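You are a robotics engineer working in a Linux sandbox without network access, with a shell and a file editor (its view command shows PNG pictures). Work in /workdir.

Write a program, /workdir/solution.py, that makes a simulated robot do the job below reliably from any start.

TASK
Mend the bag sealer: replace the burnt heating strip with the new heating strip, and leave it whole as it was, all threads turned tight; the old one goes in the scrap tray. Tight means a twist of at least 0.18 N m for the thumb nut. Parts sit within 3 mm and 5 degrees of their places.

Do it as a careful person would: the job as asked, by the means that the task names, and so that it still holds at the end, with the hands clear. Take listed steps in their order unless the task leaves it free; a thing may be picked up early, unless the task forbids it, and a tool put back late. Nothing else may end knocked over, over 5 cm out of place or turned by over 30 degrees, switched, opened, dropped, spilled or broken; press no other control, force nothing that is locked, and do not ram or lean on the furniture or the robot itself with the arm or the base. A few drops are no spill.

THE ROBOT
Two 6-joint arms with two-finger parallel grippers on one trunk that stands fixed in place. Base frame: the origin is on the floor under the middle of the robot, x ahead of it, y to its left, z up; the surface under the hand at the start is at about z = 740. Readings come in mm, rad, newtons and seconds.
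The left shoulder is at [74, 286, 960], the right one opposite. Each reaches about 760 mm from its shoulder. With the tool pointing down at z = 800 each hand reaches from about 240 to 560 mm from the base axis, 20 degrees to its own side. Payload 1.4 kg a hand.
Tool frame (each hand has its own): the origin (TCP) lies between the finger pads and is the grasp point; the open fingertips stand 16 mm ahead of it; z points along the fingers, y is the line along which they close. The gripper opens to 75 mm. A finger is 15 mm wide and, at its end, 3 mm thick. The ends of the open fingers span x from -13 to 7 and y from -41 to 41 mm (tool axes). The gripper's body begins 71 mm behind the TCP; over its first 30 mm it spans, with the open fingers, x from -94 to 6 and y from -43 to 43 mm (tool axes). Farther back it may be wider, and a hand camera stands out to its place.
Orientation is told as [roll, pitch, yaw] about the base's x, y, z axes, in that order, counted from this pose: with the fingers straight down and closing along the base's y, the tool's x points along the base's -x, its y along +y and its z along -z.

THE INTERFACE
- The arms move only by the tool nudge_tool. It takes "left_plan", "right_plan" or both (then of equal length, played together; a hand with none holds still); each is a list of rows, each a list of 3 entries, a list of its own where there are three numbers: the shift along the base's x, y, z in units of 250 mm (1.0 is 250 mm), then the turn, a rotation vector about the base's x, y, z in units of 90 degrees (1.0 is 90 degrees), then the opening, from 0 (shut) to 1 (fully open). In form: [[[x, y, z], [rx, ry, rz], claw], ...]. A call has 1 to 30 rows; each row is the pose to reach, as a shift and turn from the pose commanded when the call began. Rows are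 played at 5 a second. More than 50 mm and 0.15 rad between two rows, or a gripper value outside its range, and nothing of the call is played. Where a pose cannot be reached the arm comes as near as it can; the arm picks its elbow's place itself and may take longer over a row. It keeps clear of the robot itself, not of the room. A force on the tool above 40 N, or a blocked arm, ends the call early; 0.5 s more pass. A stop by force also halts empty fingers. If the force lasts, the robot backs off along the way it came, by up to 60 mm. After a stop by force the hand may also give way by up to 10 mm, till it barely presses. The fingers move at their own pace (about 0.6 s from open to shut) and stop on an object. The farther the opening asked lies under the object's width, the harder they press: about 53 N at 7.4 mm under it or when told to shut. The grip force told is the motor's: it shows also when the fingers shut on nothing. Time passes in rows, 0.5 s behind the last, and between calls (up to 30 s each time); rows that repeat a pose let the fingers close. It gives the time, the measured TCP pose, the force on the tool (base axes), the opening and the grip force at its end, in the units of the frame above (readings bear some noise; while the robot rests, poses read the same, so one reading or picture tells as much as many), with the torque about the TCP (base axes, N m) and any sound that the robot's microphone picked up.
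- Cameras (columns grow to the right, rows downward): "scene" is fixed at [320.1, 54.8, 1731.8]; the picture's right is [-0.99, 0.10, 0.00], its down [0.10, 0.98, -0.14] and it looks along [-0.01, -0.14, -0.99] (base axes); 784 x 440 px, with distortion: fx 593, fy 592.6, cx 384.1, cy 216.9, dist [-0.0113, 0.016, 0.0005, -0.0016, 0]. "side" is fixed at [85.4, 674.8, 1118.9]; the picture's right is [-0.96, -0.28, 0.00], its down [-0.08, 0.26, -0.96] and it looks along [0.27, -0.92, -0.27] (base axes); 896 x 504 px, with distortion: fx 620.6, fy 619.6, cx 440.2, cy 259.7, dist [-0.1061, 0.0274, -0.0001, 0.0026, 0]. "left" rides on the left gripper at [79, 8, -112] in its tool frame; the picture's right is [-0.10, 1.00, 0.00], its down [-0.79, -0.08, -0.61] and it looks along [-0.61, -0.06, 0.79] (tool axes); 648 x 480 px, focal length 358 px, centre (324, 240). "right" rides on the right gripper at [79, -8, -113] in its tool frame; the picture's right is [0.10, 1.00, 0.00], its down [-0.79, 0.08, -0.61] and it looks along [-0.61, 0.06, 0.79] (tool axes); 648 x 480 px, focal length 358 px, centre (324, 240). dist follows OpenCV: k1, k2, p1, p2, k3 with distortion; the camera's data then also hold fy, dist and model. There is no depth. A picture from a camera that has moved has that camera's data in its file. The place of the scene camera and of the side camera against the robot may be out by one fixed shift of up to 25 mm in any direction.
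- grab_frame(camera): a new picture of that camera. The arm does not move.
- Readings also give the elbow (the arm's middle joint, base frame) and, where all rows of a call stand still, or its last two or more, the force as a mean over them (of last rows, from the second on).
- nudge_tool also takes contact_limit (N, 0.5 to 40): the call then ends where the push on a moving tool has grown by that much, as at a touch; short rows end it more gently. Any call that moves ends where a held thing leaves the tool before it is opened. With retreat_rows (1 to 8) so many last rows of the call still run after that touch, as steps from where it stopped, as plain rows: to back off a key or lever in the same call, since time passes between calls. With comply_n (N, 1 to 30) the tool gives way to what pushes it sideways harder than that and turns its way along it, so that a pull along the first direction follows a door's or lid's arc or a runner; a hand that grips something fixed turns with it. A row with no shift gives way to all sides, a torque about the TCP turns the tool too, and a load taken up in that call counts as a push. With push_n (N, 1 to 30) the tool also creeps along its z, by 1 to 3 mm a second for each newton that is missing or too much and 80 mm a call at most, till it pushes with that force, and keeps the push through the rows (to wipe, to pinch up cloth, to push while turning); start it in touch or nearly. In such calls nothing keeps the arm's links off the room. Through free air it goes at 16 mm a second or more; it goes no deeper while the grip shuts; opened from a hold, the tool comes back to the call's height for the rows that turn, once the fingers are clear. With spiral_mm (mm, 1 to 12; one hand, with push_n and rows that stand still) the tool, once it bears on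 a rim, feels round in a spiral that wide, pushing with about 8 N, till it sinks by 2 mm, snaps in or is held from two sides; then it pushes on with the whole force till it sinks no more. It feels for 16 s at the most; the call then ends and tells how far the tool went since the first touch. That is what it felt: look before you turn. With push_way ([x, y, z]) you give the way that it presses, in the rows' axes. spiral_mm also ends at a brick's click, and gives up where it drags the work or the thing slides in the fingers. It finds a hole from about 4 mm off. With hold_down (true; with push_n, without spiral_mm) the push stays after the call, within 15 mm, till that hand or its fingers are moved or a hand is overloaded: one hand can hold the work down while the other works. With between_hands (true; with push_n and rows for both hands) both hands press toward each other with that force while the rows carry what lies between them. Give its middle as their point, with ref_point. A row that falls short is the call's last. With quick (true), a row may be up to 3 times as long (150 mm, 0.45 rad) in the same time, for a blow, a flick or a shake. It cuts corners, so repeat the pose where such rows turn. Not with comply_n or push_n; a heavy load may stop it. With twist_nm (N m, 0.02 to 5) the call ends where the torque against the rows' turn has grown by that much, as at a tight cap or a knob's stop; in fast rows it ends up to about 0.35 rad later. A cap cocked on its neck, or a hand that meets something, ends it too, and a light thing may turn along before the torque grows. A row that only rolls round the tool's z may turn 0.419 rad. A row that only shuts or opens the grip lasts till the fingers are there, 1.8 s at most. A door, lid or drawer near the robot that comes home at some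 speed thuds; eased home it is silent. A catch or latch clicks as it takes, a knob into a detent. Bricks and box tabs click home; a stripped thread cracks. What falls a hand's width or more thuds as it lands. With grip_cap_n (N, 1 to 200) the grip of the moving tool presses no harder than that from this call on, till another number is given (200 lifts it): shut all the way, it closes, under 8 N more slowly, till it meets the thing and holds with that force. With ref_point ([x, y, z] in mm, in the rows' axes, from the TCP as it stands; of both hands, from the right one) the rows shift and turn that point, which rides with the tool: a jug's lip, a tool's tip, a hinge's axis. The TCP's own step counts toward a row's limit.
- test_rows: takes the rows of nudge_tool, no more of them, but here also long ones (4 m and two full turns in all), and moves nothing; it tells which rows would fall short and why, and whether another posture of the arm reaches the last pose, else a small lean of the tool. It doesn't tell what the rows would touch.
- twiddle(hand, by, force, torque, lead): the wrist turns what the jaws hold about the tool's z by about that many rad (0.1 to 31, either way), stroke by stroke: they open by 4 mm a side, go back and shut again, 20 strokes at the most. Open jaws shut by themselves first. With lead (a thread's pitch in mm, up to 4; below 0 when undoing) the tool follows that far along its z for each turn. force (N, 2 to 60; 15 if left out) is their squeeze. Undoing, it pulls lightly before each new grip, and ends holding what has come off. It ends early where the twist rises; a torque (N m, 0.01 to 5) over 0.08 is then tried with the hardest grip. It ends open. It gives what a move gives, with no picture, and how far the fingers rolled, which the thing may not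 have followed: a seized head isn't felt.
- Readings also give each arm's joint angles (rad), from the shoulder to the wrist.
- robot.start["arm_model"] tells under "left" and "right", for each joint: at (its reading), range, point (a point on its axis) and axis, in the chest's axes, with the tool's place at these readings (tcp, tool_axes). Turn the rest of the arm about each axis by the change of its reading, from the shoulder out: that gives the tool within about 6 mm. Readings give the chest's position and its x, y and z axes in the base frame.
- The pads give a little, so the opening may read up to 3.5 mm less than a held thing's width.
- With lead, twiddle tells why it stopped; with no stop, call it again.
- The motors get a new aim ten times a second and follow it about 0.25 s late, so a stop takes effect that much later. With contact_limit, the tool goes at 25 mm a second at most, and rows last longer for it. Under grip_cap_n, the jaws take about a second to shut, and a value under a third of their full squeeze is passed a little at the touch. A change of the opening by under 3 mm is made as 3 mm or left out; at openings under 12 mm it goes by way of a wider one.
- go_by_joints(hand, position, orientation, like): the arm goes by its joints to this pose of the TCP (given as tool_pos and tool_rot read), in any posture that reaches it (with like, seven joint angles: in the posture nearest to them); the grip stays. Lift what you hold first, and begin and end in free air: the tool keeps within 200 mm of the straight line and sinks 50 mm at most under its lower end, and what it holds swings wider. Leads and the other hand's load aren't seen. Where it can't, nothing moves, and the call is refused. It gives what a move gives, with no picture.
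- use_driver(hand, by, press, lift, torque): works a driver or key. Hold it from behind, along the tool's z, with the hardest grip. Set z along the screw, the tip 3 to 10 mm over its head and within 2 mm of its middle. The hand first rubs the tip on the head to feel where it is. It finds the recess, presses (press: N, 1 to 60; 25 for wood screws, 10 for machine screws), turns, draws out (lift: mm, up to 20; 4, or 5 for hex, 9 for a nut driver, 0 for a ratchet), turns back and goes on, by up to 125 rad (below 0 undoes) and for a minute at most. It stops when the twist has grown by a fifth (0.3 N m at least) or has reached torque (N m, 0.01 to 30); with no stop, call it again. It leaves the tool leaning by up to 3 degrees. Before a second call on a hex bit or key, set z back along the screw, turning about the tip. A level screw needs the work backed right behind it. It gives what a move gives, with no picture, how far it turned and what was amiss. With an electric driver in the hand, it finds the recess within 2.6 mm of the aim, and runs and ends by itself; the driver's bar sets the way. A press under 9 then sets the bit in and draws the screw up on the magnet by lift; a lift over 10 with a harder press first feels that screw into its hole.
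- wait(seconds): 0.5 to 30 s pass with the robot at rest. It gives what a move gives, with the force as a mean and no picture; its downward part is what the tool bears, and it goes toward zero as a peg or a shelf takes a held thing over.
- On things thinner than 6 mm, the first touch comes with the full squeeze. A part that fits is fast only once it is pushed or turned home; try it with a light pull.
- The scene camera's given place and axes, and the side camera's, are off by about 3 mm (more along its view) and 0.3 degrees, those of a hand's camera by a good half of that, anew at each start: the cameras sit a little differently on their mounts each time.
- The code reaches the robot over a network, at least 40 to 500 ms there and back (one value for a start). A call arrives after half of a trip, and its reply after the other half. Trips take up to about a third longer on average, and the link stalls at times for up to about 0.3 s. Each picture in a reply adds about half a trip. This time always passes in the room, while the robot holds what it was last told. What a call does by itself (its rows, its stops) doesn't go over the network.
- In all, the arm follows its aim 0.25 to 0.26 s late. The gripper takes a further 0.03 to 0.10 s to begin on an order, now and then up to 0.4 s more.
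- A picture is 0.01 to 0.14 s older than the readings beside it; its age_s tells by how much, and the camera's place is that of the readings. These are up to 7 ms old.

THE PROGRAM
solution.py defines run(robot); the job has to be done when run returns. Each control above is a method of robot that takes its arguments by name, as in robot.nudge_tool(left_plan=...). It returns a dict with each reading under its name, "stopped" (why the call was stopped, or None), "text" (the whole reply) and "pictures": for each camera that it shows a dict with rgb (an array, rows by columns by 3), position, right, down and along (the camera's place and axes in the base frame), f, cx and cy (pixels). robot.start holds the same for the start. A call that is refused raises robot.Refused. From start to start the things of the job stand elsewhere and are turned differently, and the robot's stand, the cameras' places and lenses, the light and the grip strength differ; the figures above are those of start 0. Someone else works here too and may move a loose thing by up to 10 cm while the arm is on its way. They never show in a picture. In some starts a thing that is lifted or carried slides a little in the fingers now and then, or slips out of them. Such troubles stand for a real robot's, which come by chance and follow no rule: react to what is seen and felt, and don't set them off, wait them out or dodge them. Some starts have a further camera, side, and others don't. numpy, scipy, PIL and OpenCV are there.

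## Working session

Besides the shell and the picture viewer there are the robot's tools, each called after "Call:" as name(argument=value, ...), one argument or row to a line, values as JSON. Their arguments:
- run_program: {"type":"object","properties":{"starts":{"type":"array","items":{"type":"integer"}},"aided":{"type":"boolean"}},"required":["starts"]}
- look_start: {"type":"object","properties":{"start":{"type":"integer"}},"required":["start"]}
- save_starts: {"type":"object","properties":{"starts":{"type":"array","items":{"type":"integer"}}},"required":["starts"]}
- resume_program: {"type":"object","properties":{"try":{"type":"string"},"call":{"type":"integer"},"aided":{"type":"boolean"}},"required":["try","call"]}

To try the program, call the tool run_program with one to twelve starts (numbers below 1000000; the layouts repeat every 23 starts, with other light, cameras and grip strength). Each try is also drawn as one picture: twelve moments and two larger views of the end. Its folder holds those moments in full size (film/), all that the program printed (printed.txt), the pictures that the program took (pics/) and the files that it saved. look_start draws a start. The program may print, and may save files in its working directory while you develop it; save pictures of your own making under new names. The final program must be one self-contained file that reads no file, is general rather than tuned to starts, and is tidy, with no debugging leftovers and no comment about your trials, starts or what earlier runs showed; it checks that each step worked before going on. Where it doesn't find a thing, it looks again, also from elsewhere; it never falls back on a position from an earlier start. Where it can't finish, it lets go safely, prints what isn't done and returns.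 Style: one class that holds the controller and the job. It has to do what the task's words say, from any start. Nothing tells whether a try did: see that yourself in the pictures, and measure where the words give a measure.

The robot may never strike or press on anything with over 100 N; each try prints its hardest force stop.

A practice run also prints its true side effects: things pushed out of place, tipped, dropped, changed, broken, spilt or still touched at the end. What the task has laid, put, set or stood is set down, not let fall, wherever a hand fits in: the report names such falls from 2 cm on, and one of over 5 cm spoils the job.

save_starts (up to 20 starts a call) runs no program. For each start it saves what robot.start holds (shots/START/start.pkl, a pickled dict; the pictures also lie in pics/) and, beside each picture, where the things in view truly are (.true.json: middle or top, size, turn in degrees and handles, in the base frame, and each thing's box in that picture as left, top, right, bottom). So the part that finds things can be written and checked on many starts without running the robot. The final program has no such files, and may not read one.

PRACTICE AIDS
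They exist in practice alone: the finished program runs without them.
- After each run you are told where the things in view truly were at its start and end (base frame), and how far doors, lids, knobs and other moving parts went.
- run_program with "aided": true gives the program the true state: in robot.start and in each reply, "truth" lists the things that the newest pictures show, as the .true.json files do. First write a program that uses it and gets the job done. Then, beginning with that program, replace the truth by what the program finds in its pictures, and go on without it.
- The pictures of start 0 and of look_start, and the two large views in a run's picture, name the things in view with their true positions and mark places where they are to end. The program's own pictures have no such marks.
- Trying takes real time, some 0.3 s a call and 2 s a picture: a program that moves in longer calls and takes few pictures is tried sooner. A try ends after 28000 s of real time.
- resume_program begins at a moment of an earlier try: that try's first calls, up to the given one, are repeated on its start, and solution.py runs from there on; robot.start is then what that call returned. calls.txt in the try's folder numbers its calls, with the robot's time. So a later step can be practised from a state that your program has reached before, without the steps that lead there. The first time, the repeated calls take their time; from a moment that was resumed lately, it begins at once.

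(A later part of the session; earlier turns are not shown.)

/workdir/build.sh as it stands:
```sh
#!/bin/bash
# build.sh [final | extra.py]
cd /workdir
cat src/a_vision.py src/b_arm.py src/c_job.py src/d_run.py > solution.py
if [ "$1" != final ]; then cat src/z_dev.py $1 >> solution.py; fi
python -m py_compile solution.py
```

View /workdir/runs/072_start216/film.png

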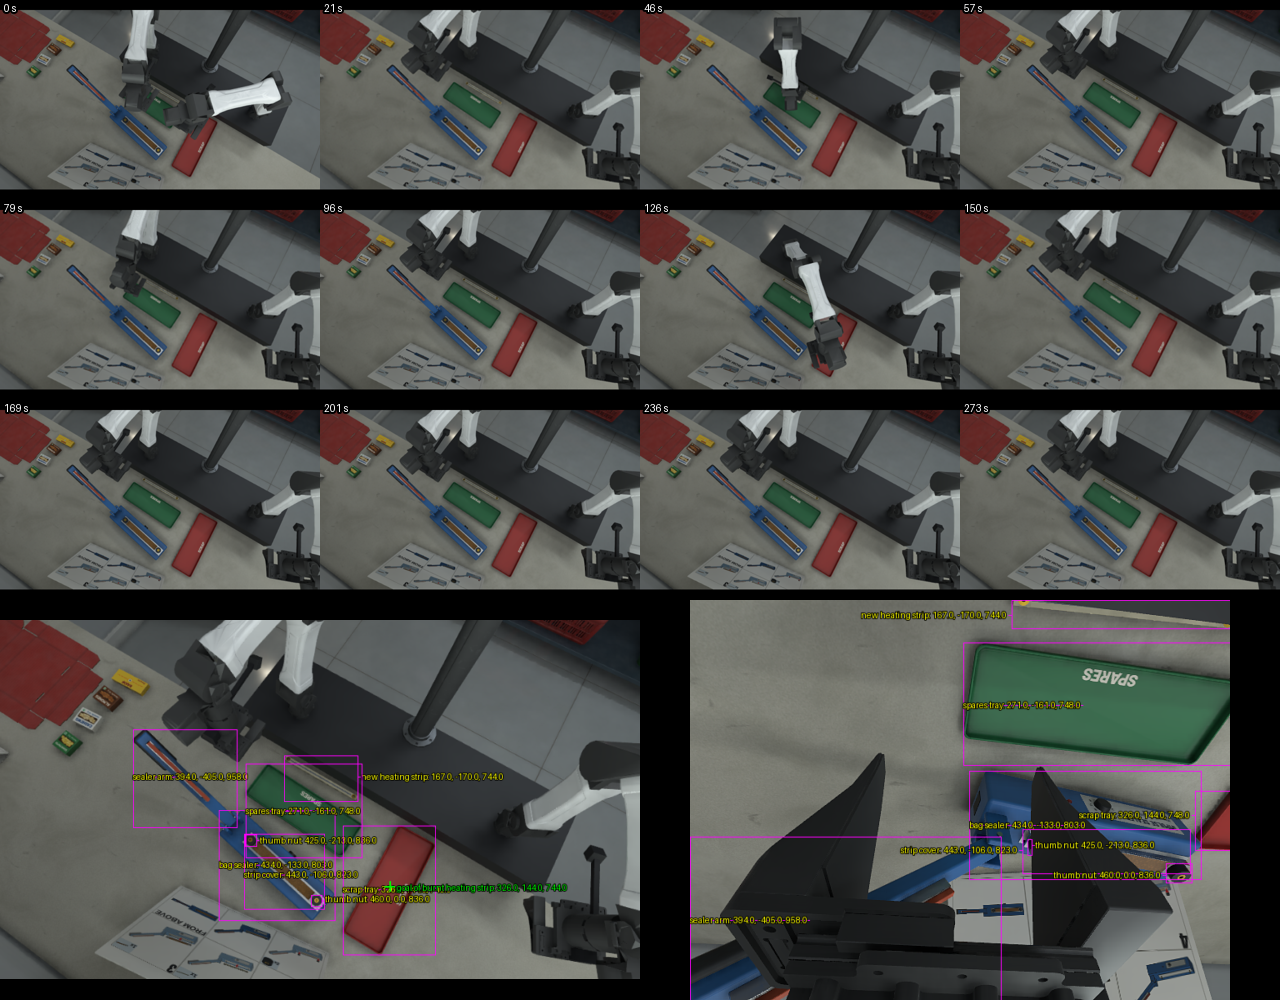

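View /workdir/runs/072_start219/film.png

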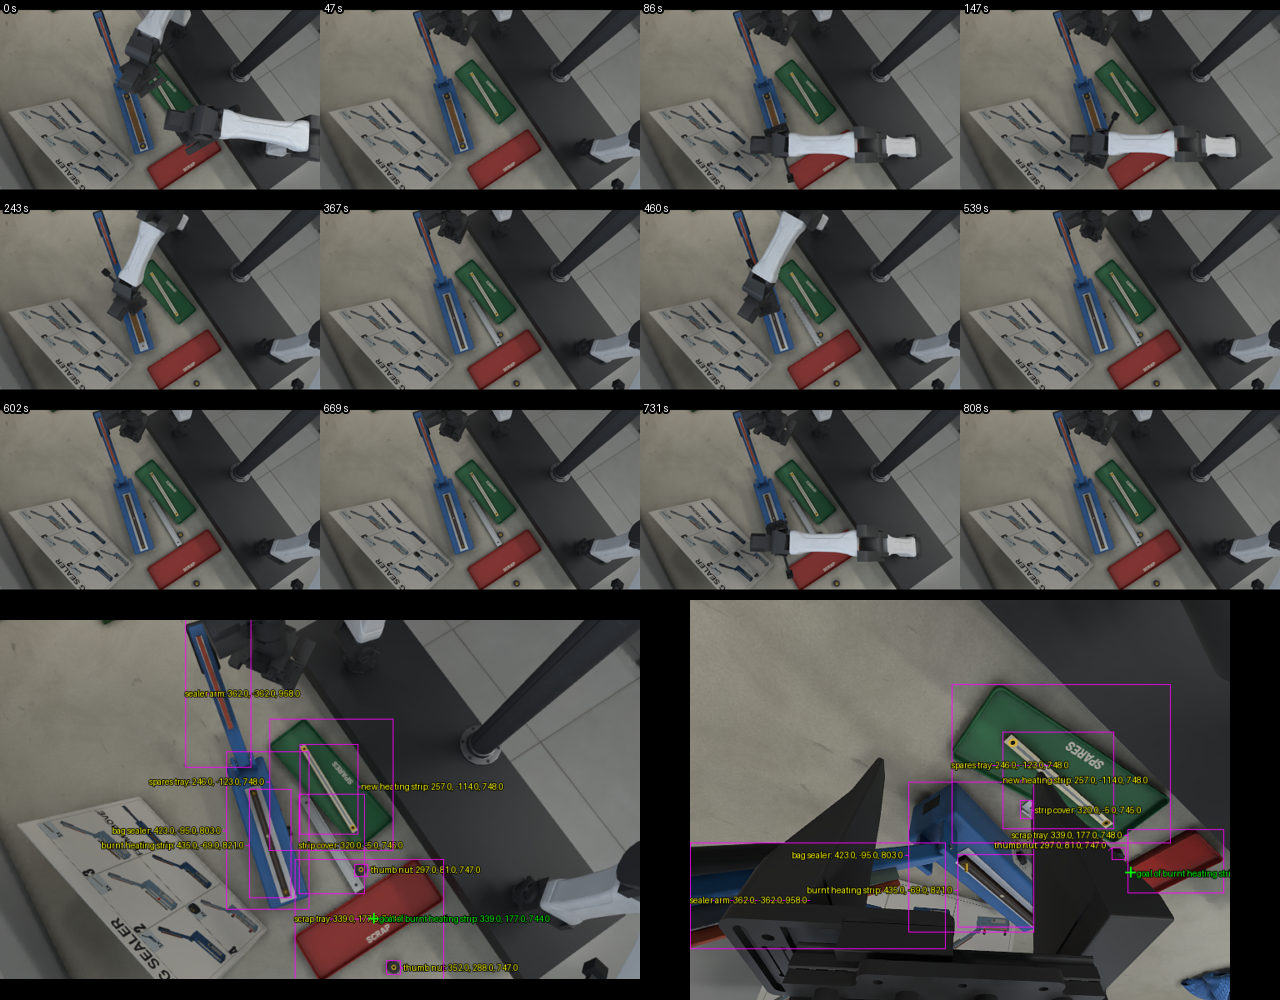

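```bash
cd /workdir && ./build.sh && wc -l src/*.py && cat src/z_dev.py
```

```text
   438 src/a_vision.py
   126 src/b_arm.py
  1225 src/c_job.py
   113 src/d_run.py
   155 src/z_dev.py
  2057 total


# ================= DEV ONLY =================
import pickle as _pk, time as _tm, functools as _ft, os as _os, traceback as _tb
_log = open('log.txt', 'w'); _n = [0]; _M = [None]
np.set_printoptions(suppress=True, linewidth=200)
def L(*a):
    m = _M[0]
    print('%6.1f #%d' % (m.state['time'] if m else 0, _n[0]), *[np.round(x, 2) if isinstance(x, (np.ndarray, float, np.floating)) else x for x in a], file=_log, flush=True)
def pp(T): return '%s %s' % (T[:3, 3].round(1), (Rotation.from_matrix(T[:3, :3]).as_euler('xyz') / DEG).round(1))
def tw(T): return (twist(T) / (1, 1, 1, DEG, DEG, DEG)).round(2)
class _Rb:
    def __init__(s, r): s._r = r; s.start = r.start; s.Refused = r.Refused; s.truth = s.truth0 = None
    def __getattr__(s, k):
        f = getattr(s._r, k)
        def g(**kw):
            _n[0] += 1; o = f(**kw)
            if o.get('truth'): s.truth = o['truth']
            if o.get('truth') and kw.get('camera') == 'scene': s.truth0 = o['truth']
            if 'time' in o and k != 'grab_frame':
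                h = 'left' if 'left_plan' in kw or kw.get('hand') == 'left' else 'right'
                ex = [l[:200] for l in o['text'].split('\n') if not l.startswith(('left_', 'right_', 'chest', 'time', 'left joints', 'right joints'))]
                rows = kw.get(h + '_plan', [[[0] * 3, [0] * 3, 0]])
                print('%6.1f #%d   %s %s n%d d%s r%s %s -> %s F%s M%s w%.1f %.0fN %s' % (o['time'], _n[0], k[:5], h[0], len(rows), (np.array(rows[-1][0]) * 250).round(1), (np.array(rows[-1][1]) * 90).round(1),
                      {a: b for a, b in kw.items() if 'plan' not in a} or '', o[h + '_tool_pos'], o[h + '_force'], o[h + '_moment'], o[h + '_grip_width'], o[h + '_finger_force'], ex or ''), file=_log, flush=True)
            return o
        return g
_locate = locate; _k = [0]
def locate(view, model, guess, spread, about=(0, 0, 0), span=0, swing=0):
    f = _locate(view, model, guess, spread, about, span, swing); _k[0] += 1
    e = lay_out(view, model, f.pose); o, sh = find_edges(view, e, 2); f.pixels = e.pixels; f.shown = e.free & ~covered(view.blind, e.pixels[None])[0]; f.good = (sh > 4) & (abs(o) < 0.9)
    f.change = twist(frame(np.negative(about)) @ inv(guess) @ f.pose @ frame(about))
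    L('  locate', _k[0], model.__qualname__.split('.')[0], 'span', span, 'share', f.share, 'vis', f.visible, 'chg', f.change / (1, 1, 1, DEG, DEG, DEG), 'sd', np.sqrt(np.diag(f.doubt)) / (1, 1, 1, DEG, DEG, DEG))
    im = np.clip(view.rgb[..., ::-1] * 1.1, 0, 255).astype('u1'); im[view.blind > 0, 2] = np.maximum(im[view.blind > 0, 2], 70)
    for p, g, s in zip(f.pixels, f.good, f.shown):
        if s: cv2.circle(im, (int(p[0] * 16), int(p[1] * 16)), 8, (0, 255, 0) if g else (0, 0, 255), -1, cv2.LINE_AA, 4)
    cv2.imwrite('fit%03d.jpg' % _k[0], im)
    return f
def _wrap(name):
    f = getattr(Mender, name)
    @_ft.wraps(f)
    def g(self, *a, **kw):
        if not name.startswith('see'): L('>', name, *[x for x in a if isinstance(x, str)])
        t = _tm.process_time()
        try: r = f(self, *a, **kw)
        except Setback as e:
            if not hasattr(e, 'seen'): L('!! SETBACK', name, e); e.seen = 1
            raise
        if name == 'see_sealer' and 0: L('   belief', self.belief[:12] / DEG, self.belief[12:] / (1, 1, DEG), 'resid', tw(inv(self.sealer()) @ r))
        if name == 'examine': L('   EXAMINED', a[0], self.parts[a[0]].half, self.parts[a[0]].depth, 'upright' * (self.parts[a[0]] is PARTS[a[0]]), pp(self.lying[a[0]]))
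        if name == 'way_to_roll': L('   roll', r and (r.take.hand, pp(r.take.pose @ r.take.grip), pp(r.pose)), 'cpu', _tm.process_time() - t)
        if name == 'way_to_pass': L('   pass', r and (r.take.hand, pp(r.take.pose @ r.take.grip), pp(r.pose), [pp(x) for x in r.tools.values()]), 'cpu', _tm.process_time() - t)
        if name == 'see_held': L('   held', pp(self.held.pose))
        if name == 'plan_turning': L('   plan', r.hand, 'lean', np.arccos(-r.grip[2, 2]) / DEG, r.low / DEG, r.high / DEG)
        if name == 'way_to_park': L('   spot', r[0].hand, pp(r[1]), 'cpu', _tm.process_time() - t)
        if name == 'find_things': L('   shift', tw(self.correction), 'mount', self.mount['left'], self.mount['right'], {k: pp(v) for k, v in self.lying.items()})
        if name == 'find_things' and self.stray: L('   STRAY', self.stray, self.parts[self.stray].half, pp(self.lying[self.stray]), 'truth', [(t.get('name'), t.get('centre'), t.get('yaw'), t.get('tilt')) for t in (self.robot.truth0 or []) if any(w in t.get('name', '') for w in ('strip', 'nut'))])
        if name in _CK:
            self._t = self.state['time']; self._att = {k: [a is v for a in ATTITUDES[k]].index(True) for k, v in self.parts.items()}; _pk.dump({k: v for k, v in vars(self).items() if k not in ('robot', 'state', 'parts')}, open('ck%d.pkl' % _n[0], 'wb')); L('CHECKPOINT', name, _n[0])
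        return r
    setattr(Mender, name, g)
_CK = ('survey', 'unscrew', 'put', 'install', 'screw_on', 'lift', 'start_nut', 'regroup', 'recover')
for _x in _CK + ('see_sealer', 'see_held', 'plan_turning', 'way_to_park', 'approach', 'park', 'fetch', 'regroup', 'tighten', 'onto_stud', 'check_seat', 'find_things', 'set_aside', 'examine', 'way_to_roll', 'way_to_pass', 'pass_over'):
    if hasattr(Mender, _x): _wrap(_x)
import sys as _sys
_held_off = Mender.held_off
def _held_off2(self, goal):
    r = _held_off(self, goal); fr = _sys._getframe(1)
    src = _SRC[fr.f_lineno - 1] if _SRC else ''
    tag = 'above' if 'aside @ goal' in src else 'peck' if 'catch - 1' in src else 'down' if 'off = ' in src else 'astray' if 'astray' in src else fr.f_code.co_name
    L('   ' + tag, fr.f_locals.get('attempt', ''), r[0], r[1] / DEG); return r
Mender.held_off = _held_off2
try: _SRC = open(_held_off.__code__.co_filename).read().split('\n')
except Exception: _SRC = None
_is_seated = Mender.is_seated
def _is_seated2(self, seat, pose):
    holes = box((-STUD_X, STUD_X), (0,), (0,)); L('   seated', *(at(inv(seat) @ pose, holes) - holes)); return _is_seated(self, seat, pose)
Mender.is_seated = _is_seated2
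_DROP = dict(p=0.0, left=None, seen=None, n=0, most=3, rng=None, rows=(3, 36), only=None)
_play = Mender.play
def _play2(self, hand, poses, openings=None, touching=False, **options):
    D = _DROP
    if D['p'] and self.held and self.held.hand == hand and not touching:
        if D['rng'] is None: D['rng'] = np.random.default_rng(int(abs(np.sum(self.robot.start['left_tool_pos']) * 10 + np.sum(self.robot.start['right_force']) * 1000)) + D.get('seed', 0))
        if D['seen'] is not self.held:
            D['seen'] = self.held
            ok = D['n'] < D['most'] and not D.get('just') and D['rng'].random() < D['p'] and (not D['only'] or self.held.name in D['only'])
            D['left'] = int(D['rng'].integers(*D['rows'])) if ok else None; D['just'] = False
        if D['left'] is not None:
            if D['left'] < len(poses) - 1:
                k = D['left']; D['left'] = None; D['n'] += 1; D['just'] = True
                w = self.state[hand + '_grip_width']; poses = poses[:k + 2]
                L('DROP', self.held.name, 'row', k, pp(poses[k] @ self.held.pose))
                _play(self, hand, poses, [0] * k + [w + 7] * (len(poses) - k), touching, **options)
                self.go(hand, raised(self.aim(hand), 0), touching=True)
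                self.last[self.held.name] = self.tool(hand) @ self.held.pose; self.stray, self.held = self.held.name, None; self.lying.pop(self.stray, None)
                raise Setback('DROPPED the ' + self.stray)
            D['left'] = max(0, D['left'] - len(poses))
    return _play(self, hand, poses, openings, touching, **options)
Mender.play = _play2
_RESUME = None; _TODO = None
def run(robot):
    r = _Rb(robot)
    if _RESUME:
        import glob
        def dist(f):
            d = _pk.load(open(f, 'rb'))
            return sum(np.linalg.norm(d['sent'][h][:3, 3] - robot.start[h + '_tool_pos']) for h in SIDE) + (abs(d['_t'] - robot.start['time']) * 10 if '_t' in d else 0)
        f = min([f for pat in _RESUME for f in glob.glob('/workdir/runs/' + pat + '.pkl')], key=dist); print('resume', f[14:], round(dist(f), 1))
        m = Mender.__new__(Mender); m.__dict__.update(_pk.load(open(f, 'rb'))); m.robot, m.state = r, robot.start; [m.__dict__.setdefault(k, v) for k, v in dict(last={}, buried=False, searched=[], correction=frame(m.__dict__.get('shift', (0, 0, 0))), anchor=m.sealer()).items()]; m.parts = {k: ATTITUDES[k][m.__dict__.get('_att', {}).get(k, 0)] for k in PARTS}; _n[0] = int(f.split('ck')[-1][:-4])
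    else: m = Mender(r)
    _M[0] = m
    try: (_TODO or Mender.run)(m)
    except Exception as e:
        _tb.print_exc(file=_log); _log.flush(); print('EXC', repr(e)[:300])
    print('cpu %.0f' % _tm.process_time())
def _after_slip(m, name=None, most=9):
    m.sent = {h: m.reading(h) for h in SIDE}
    name = name or m.stray or (m.held and m.held.name) or next(n for n in NUTS if n in m.fitted)
    if m.held: m.last[name] = m.tool(m.held.hand) @ m.held.pose
    m.held = None; m.stray = name; m.lying.pop(name, None); m.fitted.pop(name, None); m.tries = 1; trouble = True
    for _ in range(most):
        try:
            if trouble: m.regroup()
            if not m.stray: break
            m.recover(); trouble, m.tries = None, 0
            if not m.stray: break
        except Setback as e:
            trouble = e; m.tries += 1; print('Setback', e)
            if m.tries > 2: break
    print('stray' if m.stray else 'recovered', name)

def _topple(m, name, att):
    """turn an upright loose part over on purpose"""
    m.sent = {h: m.reading(h) for h in SIDE}
    orig = PARTS[name]; PARTS[name] = ATTITUDES[name][att]; m.parts[name] = orig; m.stray = name
    way = m.way_to_pass(name)
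    m.grasp(name, way.take.hand, m.approach(name, way.take)); m.lift(); m.pass_over(way); m.set_aside()
    PARTS[name] = orig; m.last[name] = m.lying[name]; m.go_home()

def _topple_nut(m, name, att):
    m.sent = {h: m.reading(h) for h in SIDE}; m.stray = name
    for k in range(att):
        if k: facing = -m.examine(name)
        else: facing = None; m.parts[name] = ATTITUDES[name][2]
        way = m.way_to_roll(name, facing)
        m.grasp(name, way.take.hand, m.approach(name, way.take)); m.lift(); m.put(way.pose); m.lying[name] = way.spot
    m.last[name] = m.lying[name]; m.go_home()
def _series(m, cases):
    for name, att in cases:
        L('=== CASE', name, att)
        try: (_topple_nut if name in NUTS else _topple)(m, name, att)
        except Setback as e: print('toppling failed', e)
        L('=== TOPPLED'); t = m.state['time']; _after_slip(m, name, 6); print(name, att, 'took', round(m.state['time'] - t))
        if m.stray: break
```

Call:
run_program(
  starts=[216,219],
)

```text
start 216: the program ran to its end; ended at 278 s after 215 calls; force stops 0; side effects: none; picture: runs/073_start216/film.png
truly, at the start (base frame, mm): bag sealer middle [434.0, -133.0, 803.0], turned -99.0 degrees; new heating strip middle [178.0, -143.0, 744.0], turned 90.0 degrees; strip cover middle [443.0, -106.0, 823.0], turned -99.0 degrees; thumb nut middle [460.0, 0.0, 836.0], turned -99.0 degrees; thumb nut middle [425.0, -213.0, 836.0], turned -99.0 degrees; scrap tray top [326.0, 144.0, 744.0], turned -178.0 degrees; spares tray middle [271.0, -161.0, 748.0], turned -92.0 degrees; sealer arm middle [394.0, -405.0, 958.0], turned to 140.0 degrees (shut 0.0, open 140.0); scrap tray middle [326.0, 144.0, 748.0], turned -178.0 degrees; bag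 sealer leaflet middle [676.0, -97.0, 873.0], turned -81.0 degrees
truly, at the end (base frame, mm): bag sealer middle [434.0, -133.0, 803.0], turned -99.0 degrees; new heating strip middle [166.0, -148.0, 744.0], turned 89.0 degrees; strip cover middle [443.0, -106.0, 823.0], turned -99.0 degrees; thumb nut middle [460.0, 0.0, 836.0], turned -99.0 degrees; thumb nut middle [425.0, -213.0, 836.0], turned -99.0 degrees; scrap tray top [326.0, 144.0, 744.0], turned -178.0 degrees; sealer arm middle [394.0, -405.0, 958.0], turned to 140.0 degrees (shut 0.0, open 140.0); spares tray middle [271.0, -161.0, 748.0], turned -92.0 degrees; scrap tray middle [326.0, 144.0, 748.0], turned -178.0 degrees
truly, parts that move: sealer arm turns from 0 (shut) to 140 (open) degrees: 140 at the start, 140 to 140 on the way, 140 at the end
Setback: the fingers missed the new strip.
Setback: no place to put the new strip down.
Setback: no place to put the new strip down.
Setback: no place to put the new strip down.
Setback: no place to put the new strip down.
Setback: no place to put the new strip down.
Setback: no place to put the new strip down.
Setback: no place to put the new strip down.
Not done: lay the new strip ready; take the front nut off; take the rear nut off; take the cover off; lay the burnt strip in the scrap tray; fit the new strip; fit the strip cover; screw the front nut on; screw the rear nut on.
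cpu 43

start 219: the program ran to its end; ended at 943 s after 405 calls; force stops 0; side effects: none; picture: runs/073_start219/film.png
truly, at the start (base frame, mm): bag sealer middle [423.0, -94.0, 803.0], turned -104.0 degrees; new heating strip middle [257.0, -114.0, 748.0], turned -92.0 degrees; strip cover middle [434.0, -68.0, 823.0], turned -104.0 degrees; thumb nut middle [460.0, 37.0, 836.0], turned -104.0 degrees; thumb nut middle [408.0, -173.0, 836.0], turned -104.0 degrees; scrap tray top [339.0, 177.0, 744.0], turned 179.0 degrees; sealer arm middle [362.0, -362.0, 958.0], turned to 140.0 degrees (shut 0.0, open 140.0); spares tray middle [246.0, -123.0, 748.0], turned -83.0 degrees; scrap tray middle [339.0, 177.0, 748.0], turned 179.0 degrees; bag sealer leaflet middle [678.0, -103.0, 873.0], turned -77.0 degrees
truly, at the end (base frame, mm): bag sealer middle [423.0, -94.0, 803.0], turned -104.0 degrees; new heating strip middle [434.0, -67.0, 821.0], turned -103.0 degrees; strip cover middle [434.0, -69.0, 823.0], turned -104.0 degrees; thumb nut middle [459.0, 37.0, 836.0], turned -170.0 degrees; thumb nut middle [408.0, -173.0, 836.0], turned -95.0 degrees; burnt heating strip middle [370.0, 190.0, 748.0], turned -1.0 degrees; scrap tray top [339.0, 177.0, 744.0], turned 179.0 degrees; sealer arm middle [363.0, -362.0, 958.0], turned to 140.0 degrees (shut 0.0, open 140.0); spares tray middle [246.0, -123.0, 748.0], turned -83.0 degrees; scrap tray middle [339.0, 177.0, 748.0], turned 179.0 degrees
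truly, parts that move: sealer arm turns from 0 (shut) to 140 (open) degrees: 140 at the start, 140 to 140 on the way, 140 at the end
Setback: the front nut slipped out of the fingers.
The sealer is mended.
cpu 45
```

```bash
cd /workdir && sed -n 1,620p src/c_job.py
```

```text
# ---------------------------------------------------------------- the job

def part(title, pattern, model, half, depth, seat, catch, grips):
    """What is known of a part.

    half: half its length and width; depth: its height; seat: its place on the sealer;
    catch: how high over its seat it is when a stud begins to enter it.
    """
    is_round, radius = half[0] == half[1], max(half[1], depth / 2)
    xs = np.linspace(radius - half[0], half[0] - radius, 1 if radius == half[0] else 12)
    return SimpleNamespace(
        title=title, model=model, pattern=pattern, round=is_round, half=half, depth=depth, seat=frame(seat),
        catch=catch, grips=grips, opening=37 if half[1] > 12 else min(2 * half[1] + 11, 32),
        hole=np.array([0 if is_round else -STUD_X, 0, -depth / 2]),
        balls=np.array([(x, 0, -depth / 2, radius) for x in xs]),
        hull=box((-half[0], half[0]), (-half[1], half[1]), (-depth, 0)))


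def bar_grips(depth):
    """Ways to hold a bar, the best first. Only level ones near its hole at -x can set it on the studs."""
    ways = [(lean, 0) for lean in (0, 10, -10, 20, 30)]
    ways += [(lean, side * tilt) for lean in (0, 20) for tilt in (10, 15, 20, 24, 28) for side in (1, -1)]
    return [hand_pose((x, 0, 2 - depth + 0.12 * abs(tilt)), 0, lean, tilt)
            for x, some in ((35 - STUD_X, ways), (0, ways[:9]), (45, ways[:3])) for lean, tilt in some]


def attitudes(thing, material, colour):
    """The ways in which a part may lie, each described like a part: upright, on its side and on its back."""
    (a, b), c = thing.half, thing.depth / 2
    side, back = ((c, b), drum(0, a, (-c, c))[:, ::-1]), ((a, b), drum(0, a, (-c, c)))
    if not thing.round:
        side, back = ((a, c), box((-a, a), (-c, c), (-b, b))), ((a, b), box((-a, a), (-b, b), (-c, c)))
    ways = [thing]
    for half, corners in (side, back):
        depth = np.ptp(corners[:, 2])
        grips = [hand_pose((0, 0, -depth / 2), 0, lean) @ frame((0, 0, 4)) for lean in (-10, 25, -30, 40, 10)]
        pattern, model = slab(material, *half, 10, thing.pattern.cell), contour_model(corners - depth / 2 * UP, colour)
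        ways.append(part(thing.title, pattern, model, half, depth, (0, 0, 0), 0,
                         grips if thing.round else bar_grips(min(depth, 14))))
    return ways


def hinged(hole, tilt, yaw):
    """The turn of a part about its hole that lifts its far end and swings it sideways."""
    return frame(hole, turn([0, 0, yaw]) @ turn([0, -tilt, 0])) @ frame(-hole)


def sloped(point, yaw, slope):
    """The pose of a part whose x rises at that angle."""
    return flat(point, yaw) @ frame(axes=turn([0, -slope, 0]))


def aligned(pose, other):
    """Of a symmetric part's two equal poses, the one whose x points more like the other's."""
    return pose @ flat((0, 0, 0), np.pi * (pose[:3, 0] @ other[:3, 0] < 0))


def is_tilted(tool):
    return abs(tool[2, 1]) > 7 * DEG


def lead(angle):
    return PITCH * angle / (2 * np.pi)


def nut_grip(lean, tilt=0):
    return hand_pose((-1, 0, 5 * np.sin(lean * DEG) + 0.12 * abs(tilt) - 10.5), 0, lean, tilt)


TURNING_GRIPS = [nut_grip(lean) for lean in (15, 10, 20, 25, 5, 30, 0, 35)]
NUT_GRIPS = TURNING_GRIPS + [nut_grip(42), nut_grip(-15)] + [    # the further ones get a nut out of a corner
    nut_grip(lean, side * tilt) for tilt in (12, 20) for lean in (40, 25, 10) for side in (1, -1)]
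PARTS = dict(
    old=part("burnt strip", PATTERNS["old"], old_strip_model, (118, 7), 9, (0, 0, 9), 21, bar_grips(9)),
    new=part("new strip", PATTERNS["new"], new_strip_model, (118, 7), 9, (0, 0, 9), 21, bar_grips(9)),
    cover=part("strip cover", PATTERNS["cover"], cover_model, (123, 12), 11, (0, 0, 12), 12.5, bar_grips(11)),
    rear=part("rear nut", PATTERNS["nut"], nut_model, (13, 13), 14, (-STUD_X, 0, 26), 9.5, NUT_GRIPS),
    front=part("front nut", PATTERNS["nut"], nut_model, (13, 13), 14, (STUD_X, 0, 26), 9.5, NUT_GRIPS))
ATTITUDES = {name: attitudes(PARTS[name], *looks) for name, looks in dict(
    old=("burnt", DARK), new=("cream", CREAM), cover=("steel", ANY), rear=("dark", DARK), front=("dark", DARK)).items()}
NUTS = ("front", "rear")
HOMES = dict(left=[hand_pose((230, 400, 975), 0.4)],    # the first hides least; the last is safest from the lever
             right=[hand_pose((x, y, 975), yaw) for x, y, yaw in ((235, -340, 0), (215, -280, 0.6), (195, -220, 0.6))])
HOVER, OVER_STUDS = 28.0, 42.0
BACK = frame((0, 0, -50))    # a tool pose drawn back from what it holds
SINK = 12.0                  # how far a hole is sent down over the top of its stud
TIGHT = 0.33                 # N m; well over the twist asked, since friction blurs the reading
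WORK_AREA = (375, -50), (245, 590)    # its middle, and half its depth and width
TRAYS = ("spares", "scrap")
TRAY_WALLS = ([((-160, y - 2, -4), (160, y + 2, 12)) for y in (-53, 53)]
              + [((x - 2, -55, -4), (x + 2, 55, 12)) for x in (-158, 158)])
SCRAP_SPOTS = ((0, 0, 0), (0, 20, 0), (0, -20, 0), (0, 0, 10), (0, 0, -10),    # x, y and degrees in the tray
               (20, 20, 0), (20, -20, 0), (-20, 20, 0), (-20, -20, 0))


class Setback(Exception):
    """A step went wrong and can be tried again."""


TROUBLES = Setback, ValueError, cv2.error    # the last two come of a picture that gives nothing to work on


class Mender:
    """The controller and the job."""

    def __init__(self, robot):
        self.robot, self.state = robot, robot.start
        self.opening = dict(left=75.0, right=75.0)
        self.sent = {hand: self.reading(hand) for hand in SIDE}    # the reading that the last command stands for
        self.camera = {hand: inv(self.reading(hand)) @ make_view(robot.start["pictures"][hand]).pose for hand in SIDE}
        self.mount = {hand: np.zeros(3) for hand in SIDE}    # how far each hand's camera sits from its given place
        self.correction = np.eye(4)                          # from the scene camera's given place to its true one
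        self.anchor = None                                   # the sealer's pose when that was last worked out
        # Each arm's joint offsets, then the sealer's x, y and yaw, with their covariance.
        self.belief = np.zeros(15)
        self.doubt = np.diag(np.r_[np.tile([1.2, 1.5, 1.8, 2.5, 1.5, 3.0], 2) * DEG, 0, 0, 0] ** 2)
        self.waiting = {hand: arm_balls(hand, HOMES[hand][0], 75) for hand in SIDE}    # each arm when it is at home
        self.parts = dict(PARTS)                             # each part in its present attitude
        self.lying = {}                                      # poses of the trays and of the loose parts
        self.fitted = {"old": 0.0, "cover": 0.0, "rear": 0.0, "front": 0.0}    # each one's height over its seat
        self.tight = set()                                   # the nuts that have been put back and tightened
        self.held = None
        self.stray = None                                    # a part that has slipped and lies where it fell
        self.buried = False                                  # whether the burnt strip may lie under the loose cover
        self.last = {}                                       # where each loose part was last seen or held
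        self.searched = []                                   # where a close look didn't find the fallen part
        self.reserved = {}                                   # spots kept free for bars that are still on the sealer
        self.overviews = []
        self.surveyed = False
        self.tries = 0                                       # how often the present step has gone wrong

    # ------------------------------------------------------------ where the hands and the things are

    def reading(self, hand):
        axes = Rotation.from_euler("xyz", self.state[f"{hand}_tool_rot"]).as_matrix() @ DOWN
        return frame(self.state[f"{hand}_tool_pos"], axes)

    def bent(self, hand, reading, belief=None):
        first = 0 if hand == "left" else 6
        return bend(hand, reading, (self.belief if belief is None else belief)[first:first + 6])

    def tool(self, hand):
        reading = self.reading(hand)
        return self.bent(hand, reading) @ reading

    def aim(self, hand):
        return self.bent(hand, self.sent[hand]) @ self.sent[hand]

    def as_read(self, hand, pose):
        return inv(self.bent(hand, inv(self.bent(hand, pose)) @ pose)) @ pose

    def sealer(self, belief=None):
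        x, y, yaw = (self.belief if belief is None else belief)[12:]
        return flat((x, y, TABLE + RAIL), yaw)

    def place_of(self, name):
        if name in self.fitted:
            return raised(self.sealer() @ self.parts[name].seat, self.fitted[name])
        return self.lying[name]

    def sealer_blocks(self):
        sealer = self.sealer()
        return [(sealer, (-188, -43, -RAIL), (132, 43, -2)), (sealer, (-110, 0, -65), (60, 54, -25)),
                (sealer, (-194, -32, 0), (-152, 32, 50)),
                (sealer @ frame((-172, 0, 37), turn([0, 40 * DEG, 0])), (-340, -26, -24), (0, 26, 26))]

    def blocks(self, but=(), studs=False):
        """What stands in the way, the table first, apart from the parts named."""
        parts = [name for name in [*self.fitted, *self.lying] if name in PARTS and name not in but]
        return ([(np.eye(4), (0, -900, 0), (1000, 900, TABLE - 2))] + self.sealer_blocks()
                + [(self.place_of(name), self.parts[name].hull[0], self.parts[name].hull[-1]) for name in parts]
                + [(self.lying[tray], low, high) for tray in TRAYS if tray in self.lying for low, high in TRAY_WALLS]
                + [(self.sealer(), (x - 3, -3, 0), (x + 3, 3, STUD_TOP)) for x in (-STUD_X, STUD_X) if studs])

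    def room(self, hand, pose, opening, blocks, held=None):
        """How far the arm, and a part that it holds, keep from the things at a pose; below 0 where it can't get."""
        ease = linkage(hand, pose)[2]
        if ease < -25:
            return ease
        reading = self.as_read(hand, pose)
        own, other = arm_balls(hand, reading, opening), self.waiting[OTHER[hand]]
        apart = (cdist(own[:, :3], other[:, :3]) - own[:, 3:] - other[:, 3]).min()
        ease = min(linkage(hand, reading)[2], gap(own[:-5], BODY), apart - 15)
        room = ease if ease < 0 else gap(arm_balls(hand, pose, opening), blocks)
        if held:
            balls = np.vstack([self.parts[held.name].balls + (shift, 0, 0, 0) for shift in held.shifts])
            balls[:, :3] = at(pose @ held.pose, balls[:, :3])
            room = min(room, gap(balls, blocks + BODY) + 4)
        return room

    def held_by(self, hand):
        return self.held if self.held and self.held.hand == hand else None

    # ------------------------------------------------------------ moving

    def play(self, hand, poses, openings=None, touching=False, **options):
        """Take a hand through poses, five a second. Returns why the robot stopped, if it did.

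        What the hand falls short in free air is made up for from the next move on: wholly after a
        long move, where it is sag, and in part after a short one, where it is mostly friction.
        """
        openings = np.broadcast_to(self.opening[hand] if openings is None else openings, len(poses))
        self.opening[hand] = float(openings[-1])
        for first in range(0, len(poses), 22):
            sent, aims = self.sent[hand], [self.as_read(hand, pose) for pose in poses[first:first + 22]]
            steps = [step_to(sent, aim) for aim in aims]
            rows = [[(step[:3] / 250).tolist(), (step[3:] / (90 * DEG)).tolist(), float(opening) / 75]
                    for step, opening in zip(steps, openings[first:])]
            try:
                self.state = self.robot.nudge_tool(**{f"{hand}_plan": rows}, **options)
            except self.robot.Refused as refusal:
                raise Setback(f"the {hand} arm refused a move: {refusal}") from refusal
            share = np.r_[np.full(3, min(1, 0.4 + np.linalg.norm(steps[-1][:3]) / 120)), 1, 1, 1]
            share = 1 if self.state["stopped"] else 0 if touching else share
            self.sent[hand] = stepped(aims[-1], share * step_to(aims[-1], self.reading(hand)))
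            if self.state["stopped"] or np.linalg.norm(step_to(aims[-1], self.reading(hand))[:3]) > 25:
                break
        self.check_grip()
        return self.state["stopped"]

    def check_grip(self):
        if self.held and self.state[f"{self.held.hand}_grip_width"] < 2 * self.parts[self.held.name].half[1] - 6.5:
            self.last[self.held.name] = self.tool(self.held.hand) @ self.held.pose
            self.stray, self.held = self.held.name, None
            self.lying.pop(self.stray, None)
            raise Setback(f"the {self.parts[self.stray].title} slipped out of the fingers")

    def go(self, hand, pose, opening=None, step=35.0, **options):
        return self.play(hand, between(self.aim(hand), pose, step) + [pose], opening, **options)

    def off(self, hand, pose):
        """From the fingertips to where they would be at a pose."""
        return at(pose, TIP) - at(self.tool(hand), TIP)

    def settle(self, hand, pose, within, opening=None, step=12.0):
        for _ in range(4):
            self.go(hand, pose, opening, step)
            if np.linalg.norm(self.off(hand, pose)[:2]) < within:
                break

    def set_fingers(self, hand, opening):
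        self.play(hand, [self.aim(hand)] * 3, opening, True)

    def rise(self, hand, height, step):
        """Raise a hand from where it is; close to the robot's body, also away from that."""
        tool = self.tool(hand)
        self.go(hand, frame((0.5 * height * (tool[0, 3] < 205), 0, height)) @ tool, step=step)

    def aloft(self, hand, pose):
        """The pose lifted over the sealer, and drawn in as far as the arm needs for that."""
        pose = raised(pose, max(0, TABLE + RAIL + 70 - at(pose, TIP)[2]))
        inward = np.array([60, 300 * SIDE[hand], pose[2, 3]]) - pose[:3, 3]
        ways = [frame(inward * k / np.linalg.norm(inward)) @ pose for k in range(0, 120, 10)]
        return next((way for way in ways if linkage(hand, self.as_read(hand, way))[2] > 0), pose)

    def route(self, hand, start, goal, opening, held):
        """The shortest way through free air that has room, else the roomiest one, as poses; or None."""
        blocks = self.blocks([held.name] if held else [], True)
        room = partial(self.room, hand, opening=opening, blocks=blocks, held=held)

        def wanted(pose):
            """The hand strays by a centimetre on its way, but hardly when it goes straight up or down."""
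            return min(22, *(there + 0.6 * np.linalg.norm(step_to(end, pose) * (1, 1, 0, 60, 60, 60))
                             for end, there in ends))

        side, ends = SIDE[hand], [(end, room(end) - 2) for end in (start, goal)]
        least, up, over = min(0, ends[0][1]), self.aloft(hand, start), self.aloft(hand, goal)
        inward = flat((60, 300 * side, 0), -0.4 * side) @ frame((-60, -300 * side, 0))
< truncated lines 271-347 >
...), span=4)
        if found.share > 0.3:
            self.mount[hand] = -found.pose[:3, 3]

    def sealer_edges(self):
        bar = next((name for name in ("cover", "new", "old") if name in self.fitted), None)
        return sealer_model(bar, {end: 26 + self.fitted[name] if name in self.fitted else None
                                  for end, name in ((-1, "rear"), (1, "front"))}, "old" in self.fitted)

    def see_sealer(self, view, span=8):
        """Find the sealer in a hand's view and learn the arm's offsets from it. Returns its pose in that view."""
        guess, hand = self.sealer(), view.hand
        about = np.array([np.clip(at(inv(guess), view.tool[:3, 3])[0], -STUD_X, STUD_X), 0, 0])
        few_edges = "cover" in self.fitted and "old" not in self.fitted
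        spread = (15, 15, 0.5, 0.2, 0.2, 4) if few_edges else (15, 15, 6, 3, 3, 4)
        found = locate(view, self.sealer_edges(), guess, spread, about, span, min(span // 5, 8))
        if found.share < 0.6:
            if span < 30:
                return self.see_sealer(view, 32)
            raise Setback("the sealer isn't where it was")
        as_read = inv(self.bent(hand, view.reading)) @ found.pose

        def miss(belief):
            seen = self.bent(hand, view.reading, belief) @ as_read
            return twist(frame(-about) @ inv(self.sealer(belief)) @ seen @ frame(about))

        now = miss(self.belief)
        slopes = np.column_stack([(miss(self.belief + 1e-5 * e) - now) / 1e-5 for e in np.eye(15)])
        noise = found.doubt + np.diag(np.r_[0.6, 0.6, 0.8, np.full(3, 0.25 * DEG)] ** 2)
        self.doubt += np.diag(np.r_[np.full(12, 0.03 * DEG), 0.2, 0.2, 0.05 * DEG] ** 2)
        if now @ np.linalg.solve(slopes @ self.doubt @ slopes.T + noise, now) > 30:
            self.doubt[12:, 12:] += np.diag([20, 20, 5 * DEG]) ** 2
        gain = self.doubt @ slopes.T @ np.linalg.inv(slopes @ self.doubt @ slopes.T + noise)
        self.belief -= gain @ now
        self.doubt -= gain @ slopes @ self.doubt
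        self.aim_view(view)
        return self.bent(hand, view.reading) @ as_read

    def match_part(self, view, name, guess, span):
        """Fit a part that lies near the guess, by the end that is under the hand.

        A fallen one may lie aslant. The bare outline of a toppled one tells little of its
        distance, so it is kept at the height and slope of the guess.
        """
        thing = self.parts[name]
        about = (min(0, 28 - thing.half[0]), 0, 0)
        spin, swing = (0.01, 0) if thing.round else (5, span // 4) if about[0] else (90, 3 * span)
        slack = (8, 10, 5) if name == self.stray else (2.5, 0.6, 0.6)
        found = locate(view, thing.model, guess, (15, 15, *slack, spin), about, span, swing)
        if thing is not PARTS[name]:
            pose, eye = guess @ flat((0, 0, 0), yaw_of(found.pose) - yaw_of(guess)), view.pose[:3, 3]
            ray, offset = at(found.pose, about) - eye, at(pose, about) - eye
            found.pose = frame(ray * offset[2] / ray[2] - offset) @ pose
        return found

    def see_part(self, view, name, guess):
        for span in (8, 30):
            found = self.match_part(view, name, guess, span)
            if found.share > 0.6:
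                return found.pose
        raise Setback(f"the {self.parts[name].title} isn't where it was")

    def see_held(self, view):
        """Measure how the part sits in the fingers, and hide it from what else is sought in the view.

        It is taken to sit about as it was grasped, unless a pose further from that fits clearly better.
        Tells whether it was found.
        """
        held, thing = self.held, self.parts[self.held.name]
        guess, about = view.tool @ held.grasped, at(inv(held.grasped), TIP)
        priors = ([(1.5, 0.6, 1, 1, 1.5, 0.01), (6, 0.8, 5, 2, 15, 0.01)] if thing.round else
                  [(3, 0.5, 1.5, 1.5, 1.2, 0.3), (15, 0.6, 4, 2, 10, 0.6)])
        found, slid = (locate(view, thing.model, guess, spread, about, 2 * spread[0]) for spread in priors)
        if slid.share > max(found.share + 0.1, 0.55):
            found, held.grasped = slid, inv(view.tool) @ slid.pose
        if found.share > 0.45:
            held.pose = inv(view.tool) @ found.pose
        view.blind |= shade(view, [at(view.tool @ held.pose, drum(0, 13, (-14, 0)) if thing.round else thing.hull)])
        return found.share > 0.45

    def look_at(self, end, height=45, swing=0, inward=0):
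        """A view of the sealer's front or rear end, by the hand on that side."""
        hand, nut = "left" if end == "front" else "right", at(self.sealer(), self.parts[end].seat[:3, 3])
        yaw = np.arctan2(nut[1] - 300 * SIDE[hand], nut[0] - 60)
        for back in range(inward, 200, 10):
            way = hand_pose(nut + height * UP - back * turn([0, 0, yaw])[:, 0], yaw - swing * DEG * SIDE[hand], 15)
            if self.room(hand, way, 75, self.blocks()) > 15:
                self.travel(hand, way, 75)
                return self.look(hand)
        raise Setback(f"the sealer's {end} end is out of reach")

    def look_down(self):
        """The scene camera's view, with the arms and what they hold marked as hidden."""
        view = make_view(self.robot.grab_frame(camera="scene")["pictures"]["scene"])
        view.pose = self.correction @ view.pose
        for hand in SIDE:
            balls = arm_balls(hand, self.tool(hand), 75)
            view.blind |= shade(view, [ball[:3] + box(*[(-ball[3], ball[3])] * 3) for ball in balls])
        if self.held:
            view.blind |= shade(view, [at(self.tool(self.held.hand) @ self.held.pose, self.parts[self.held.name].hull)])
        return view

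    def other_views(self, moving):
        """Further views of the table: the scene camera's again and, if they may move, the hands' from above it."""
        yield self.look_down()
        for hand in SIDE if moving else ():
            for x, y in ((270, 420), (290, 250), (290, 80), (430, 250), (430, 80), (400, -80)):
                station = hand_pose((x, y * SIDE[hand], 930), np.arctan2((y - 300) * SIDE[hand], x - 60), 20)
                if self.room(hand, station, 75, self.blocks()) > 25:
                    self.travel(hand, station, 75)
                    yield self.look(hand)

    def spot_sealer(self, view, shown=0.0):
        """The sealer's pose in a view of the table that shows at least that share of it, or None."""
        yaws = np.arange(0, 360, 4) * DEG
        for place in search(view, PATTERNS["sealer"], TABLE + RAIL, (450, -100), (200, 280), yaws):
            found = locate(view, self.sealer_edges(), place, (10, 10, 12, 0.3, 0.3, 3), span=10, swing=3)
            if found.share > 0.4 and found.visible > shown:
                return found.pose
        return None

    def spot_tray(self, view, name):
        """A tray's pose in a view of the table, or None."""
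        places = search(view, PATTERNS[name], TABLE + 12, (370, 0), (230, 420), np.arange(0, 180, 2) * DEG)
        return raised(places[0], -8) if places else None

    def tray_moved(self, name):
        """Whether a tray's colour shows beside the place where it was."""
        tray = self.lying[name]
        places, maps, seen = top_view(self.look_down(), TABLE + 10, tray[:2, 3], 300, 5)
        beyond = (abs(at(inv(tray), places)[..., :2]) - (160, 55)).max(-1)
        return (maps[PATTERNS[name].zones[0][0]] * seen)[(beyond > 12) & (beyond < 110)].sum() * 5 ** 2 > 1000

    def floor_at(self, point):
        """The height of what a loose part lies on there."""
        trays = [self.lying[name] for name in TRAYS if name in self.lying]
        return TABLE + 4 * any(np.all(abs(at(inv(tray), point)[:2]) < (160, 55)) for tray in trays)

    def rest(self, name, pose):
        """How a loose part comes to lie at about that pose, on whatever is under it."""
        thing = self.parts[name]
        xs = np.linspace(-1, 1, 61) * (1 if thing.round else thing.half[0])
        points = at(pose, np.outer(xs, (1, 0, 0)))
        tops = np.full(len(xs), self.floor_at(pose[:3, 3]))
        for block, low, high in self.blocks([name]):
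            local = at(inv(block), points)[:, :2]
            under = np.all((local > low[:2]) & (local < high[:2]), axis=1) & (block[2, 2] > 0.99)
            tops[under] = np.maximum(tops[under], block[2, 3] + high[2])
        slope = 0 if thing.round else min(np.linspace(-0.6, 0.6, 121), key=lambda slope: (tops - slope * xs).max())
        foot = *pose[:2, 3], (tops - slope * xs).max()
        return sloped(foot, yaw_of(pose), np.arctan(slope)) @ frame(thing.depth * UP)

    def spot_part(self, view, name):
        """What may be a loose part in a view of the table; of like ones, that nearest to where it was scores best.

        One that has fallen may also lean on the sealer or lie on it, and needn't be upright.
        """
        fallen, attitude = name == self.stray, self.parts[name]
        others = [at(self.place_of(other), thing.hull) for other, thing in self.parts.items()
                  if other in self.lying or other in self.fitted and thing.round] + self.searched * fallen
        body = [at(pose, box(*zip(low, high))) for pose, low, high in self.sealer_blocks()]
        matches = []
        for thing, height in product(ATTITUDES[name], (2, RAIL / 2, RAIL + 5)) if fallen else [(attitude, 2)]:
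            self.parts[name] = thing
            hidden = shade(view, others + body[0 if height == 2 else 2:], 0)
            open_view = SimpleNamespace(**{**vars(view), "blind": view.blind | hidden})
            for place in search(open_view, thing.pattern, TABLE + height + thing.depth, *WORK_AREA,
                                [0] if thing.round else np.arange(0, 180, max(2, 200 // thing.half[0])) * DEG):
                guess = self.rest(name, place)
                if abs(guess[2, 3] - place[2, 3]) < 25:
                    found = locate(open_view, thing.model, guess, (5, 5, 0.5, 0.1, 0.1, 2),
                                   span=6, swing=0 if thing.round else 2)
                    share = found.share * min(1, 2.5 * found.visible)
                    distance = np.linalg.norm((found.pose - self.last.get(name, found.pose))[:2, 3])
                    if share > (0.6 if thing.round else 0.35):
                        matches.append(SimpleNamespace(
                            thing=thing, pose=found.pose, sure=share > 0.55 and (fallen or distance < 140),
                            score=share + 0.3 * (thing is PARTS[name]) - 0.12 * np.log(10 + distance)))
        self.parts[name] = attitude
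        return matches

    def find_part(self, name):
        """Find a loose part. A weak match, or one far from where it lay, counts only once all views are tried."""
        if name in self.lying:
            self.last[name] = self.lying.pop(name)
        matches = []
        for view in chain(self.overviews, self.other_views(True)):
            matches += self.spot_part(view, name)
            if any(match.sure for match in matches):
                break
        if not matches:
            self.searched = []
            raise Setback(f"the {self.parts[name].title} isn't to be seen")
        best = max(matches, key=lambda match: (match.sure, match.score))
        self.parts[name], self.lying[name] = best.thing, aligned(best.pose, self.last.get(name, best.pose))

    def find_tray(self, name):
        self.lying[name] = self.seek(f"{name} tray", lambda view: self.spot_tray(view, name))

    def seek(self, title, spot, moving=True):
        """A thing's pose, from the first view in which that function spots it."""
        for view in chain(self.overviews, self.other_views(moving)):
            pose = spot(view)
            if pose is not None:
                return pose
        raise Setback(f"the {title} isn't to be seen")

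    def look_over(self):
        """With both hands out of the way, take each camera's view of the table. Returns the sealer's pose there."""
        self.go_home()
        self.overviews = [self.look_down()] + [self.look(hand) for hand in SIDE]
        return self.seek("sealer", self.spot_sealer, False)

    def follow_sealer(self, seen):
        """Take over the sealer's pose as seen from above, if it differs from the one last worked out."""
        ends = box((-STUD_X, STUD_X), (0,), (0,))
        if self.anchor is None or abs(at(seen, ends) - at(self.anchor, ends))[:, :2].max() > 6:
            self.anchor, self.belief[12:] = None, (*seen[:2, 3], yaw_of(seen))
            self.doubt[12:, 12:] += np.diag([25, 25, DEG]) ** 2

    def glance(self):
        """Take over the sealer's pose from the scene camera, if the arms don't hide it."""
        seen = self.spot_sealer(self.look_down(), 0.5)
        if seen is not None:
            self.follow_sealer(seen)

    def find_sealer(self):
        """Find the sealer, and by it the scene camera's place.

        At first, and after it has moved, close looks at both its ends tell how the arms are off.
        """
        seen = self.look_over()
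        self.follow_sealer(seen)
        if self.anchor is None:
            for end in NUTS:
                self.see_sealer(self.look_at(end, 70, 15 * (self.tries % 3), 30 + 10 * (self.tries % 4)), 60)
                self.see_sealer(self.look_at(end, 45, 35 - 10 * (self.tries % 4)), 32)
            seen = self.look_over()
        self.anchor = self.sealer()
        change = self.anchor @ inv(level(seen, (0, 0, 0)))
        self.correction, self.overviews[0].pose = change @ self.correction, change @ self.overviews[0].pose

    def find_things(self):
        """Find the sealer, the trays and the loose parts anew."""
        self.find_sealer()
        for name in TRAYS:
            self.find_tray(name)
        for name in sorted(PARTS.keys() - self.fitted.keys(), key=lambda name: (name == self.stray, name)):
            if not (name == "old" and self.buried):
                self.find_part(name)
        if self.stray in NUTS:    # it may have fallen back onto its stud
            seat = self.sealer() @ self.parts[self.stray].seat
            if np.linalg.norm((self.lying[self.stray] - seat)[:3, 3]) < 9:
                del self.lying[self.stray]
                self.fitted[self.stray], self.stray = THREAD, None

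    def survey(self):
        """Find the things, and learn how the cameras and the arms are off."""
        for hand in SIDE:
            self.go(hand, HOMES[hand][-1], 75)
        self.glance()
        self.go_home()
        for hand in SIDE:
            self.find_mount(hand)
        self.find_things()
        self.surveyed = True

    # ------------------------------------------------------------ planning

    def hover(self, name, pose):
        """How high a part has to be over that pose to be carried freely."""
        return OVER_STUDS if pose[2, 3] > TABLE + RAIL and not self.parts[name].round else HOVER

    def room_at_part(self, hand, name, pose, grip, opening):
```

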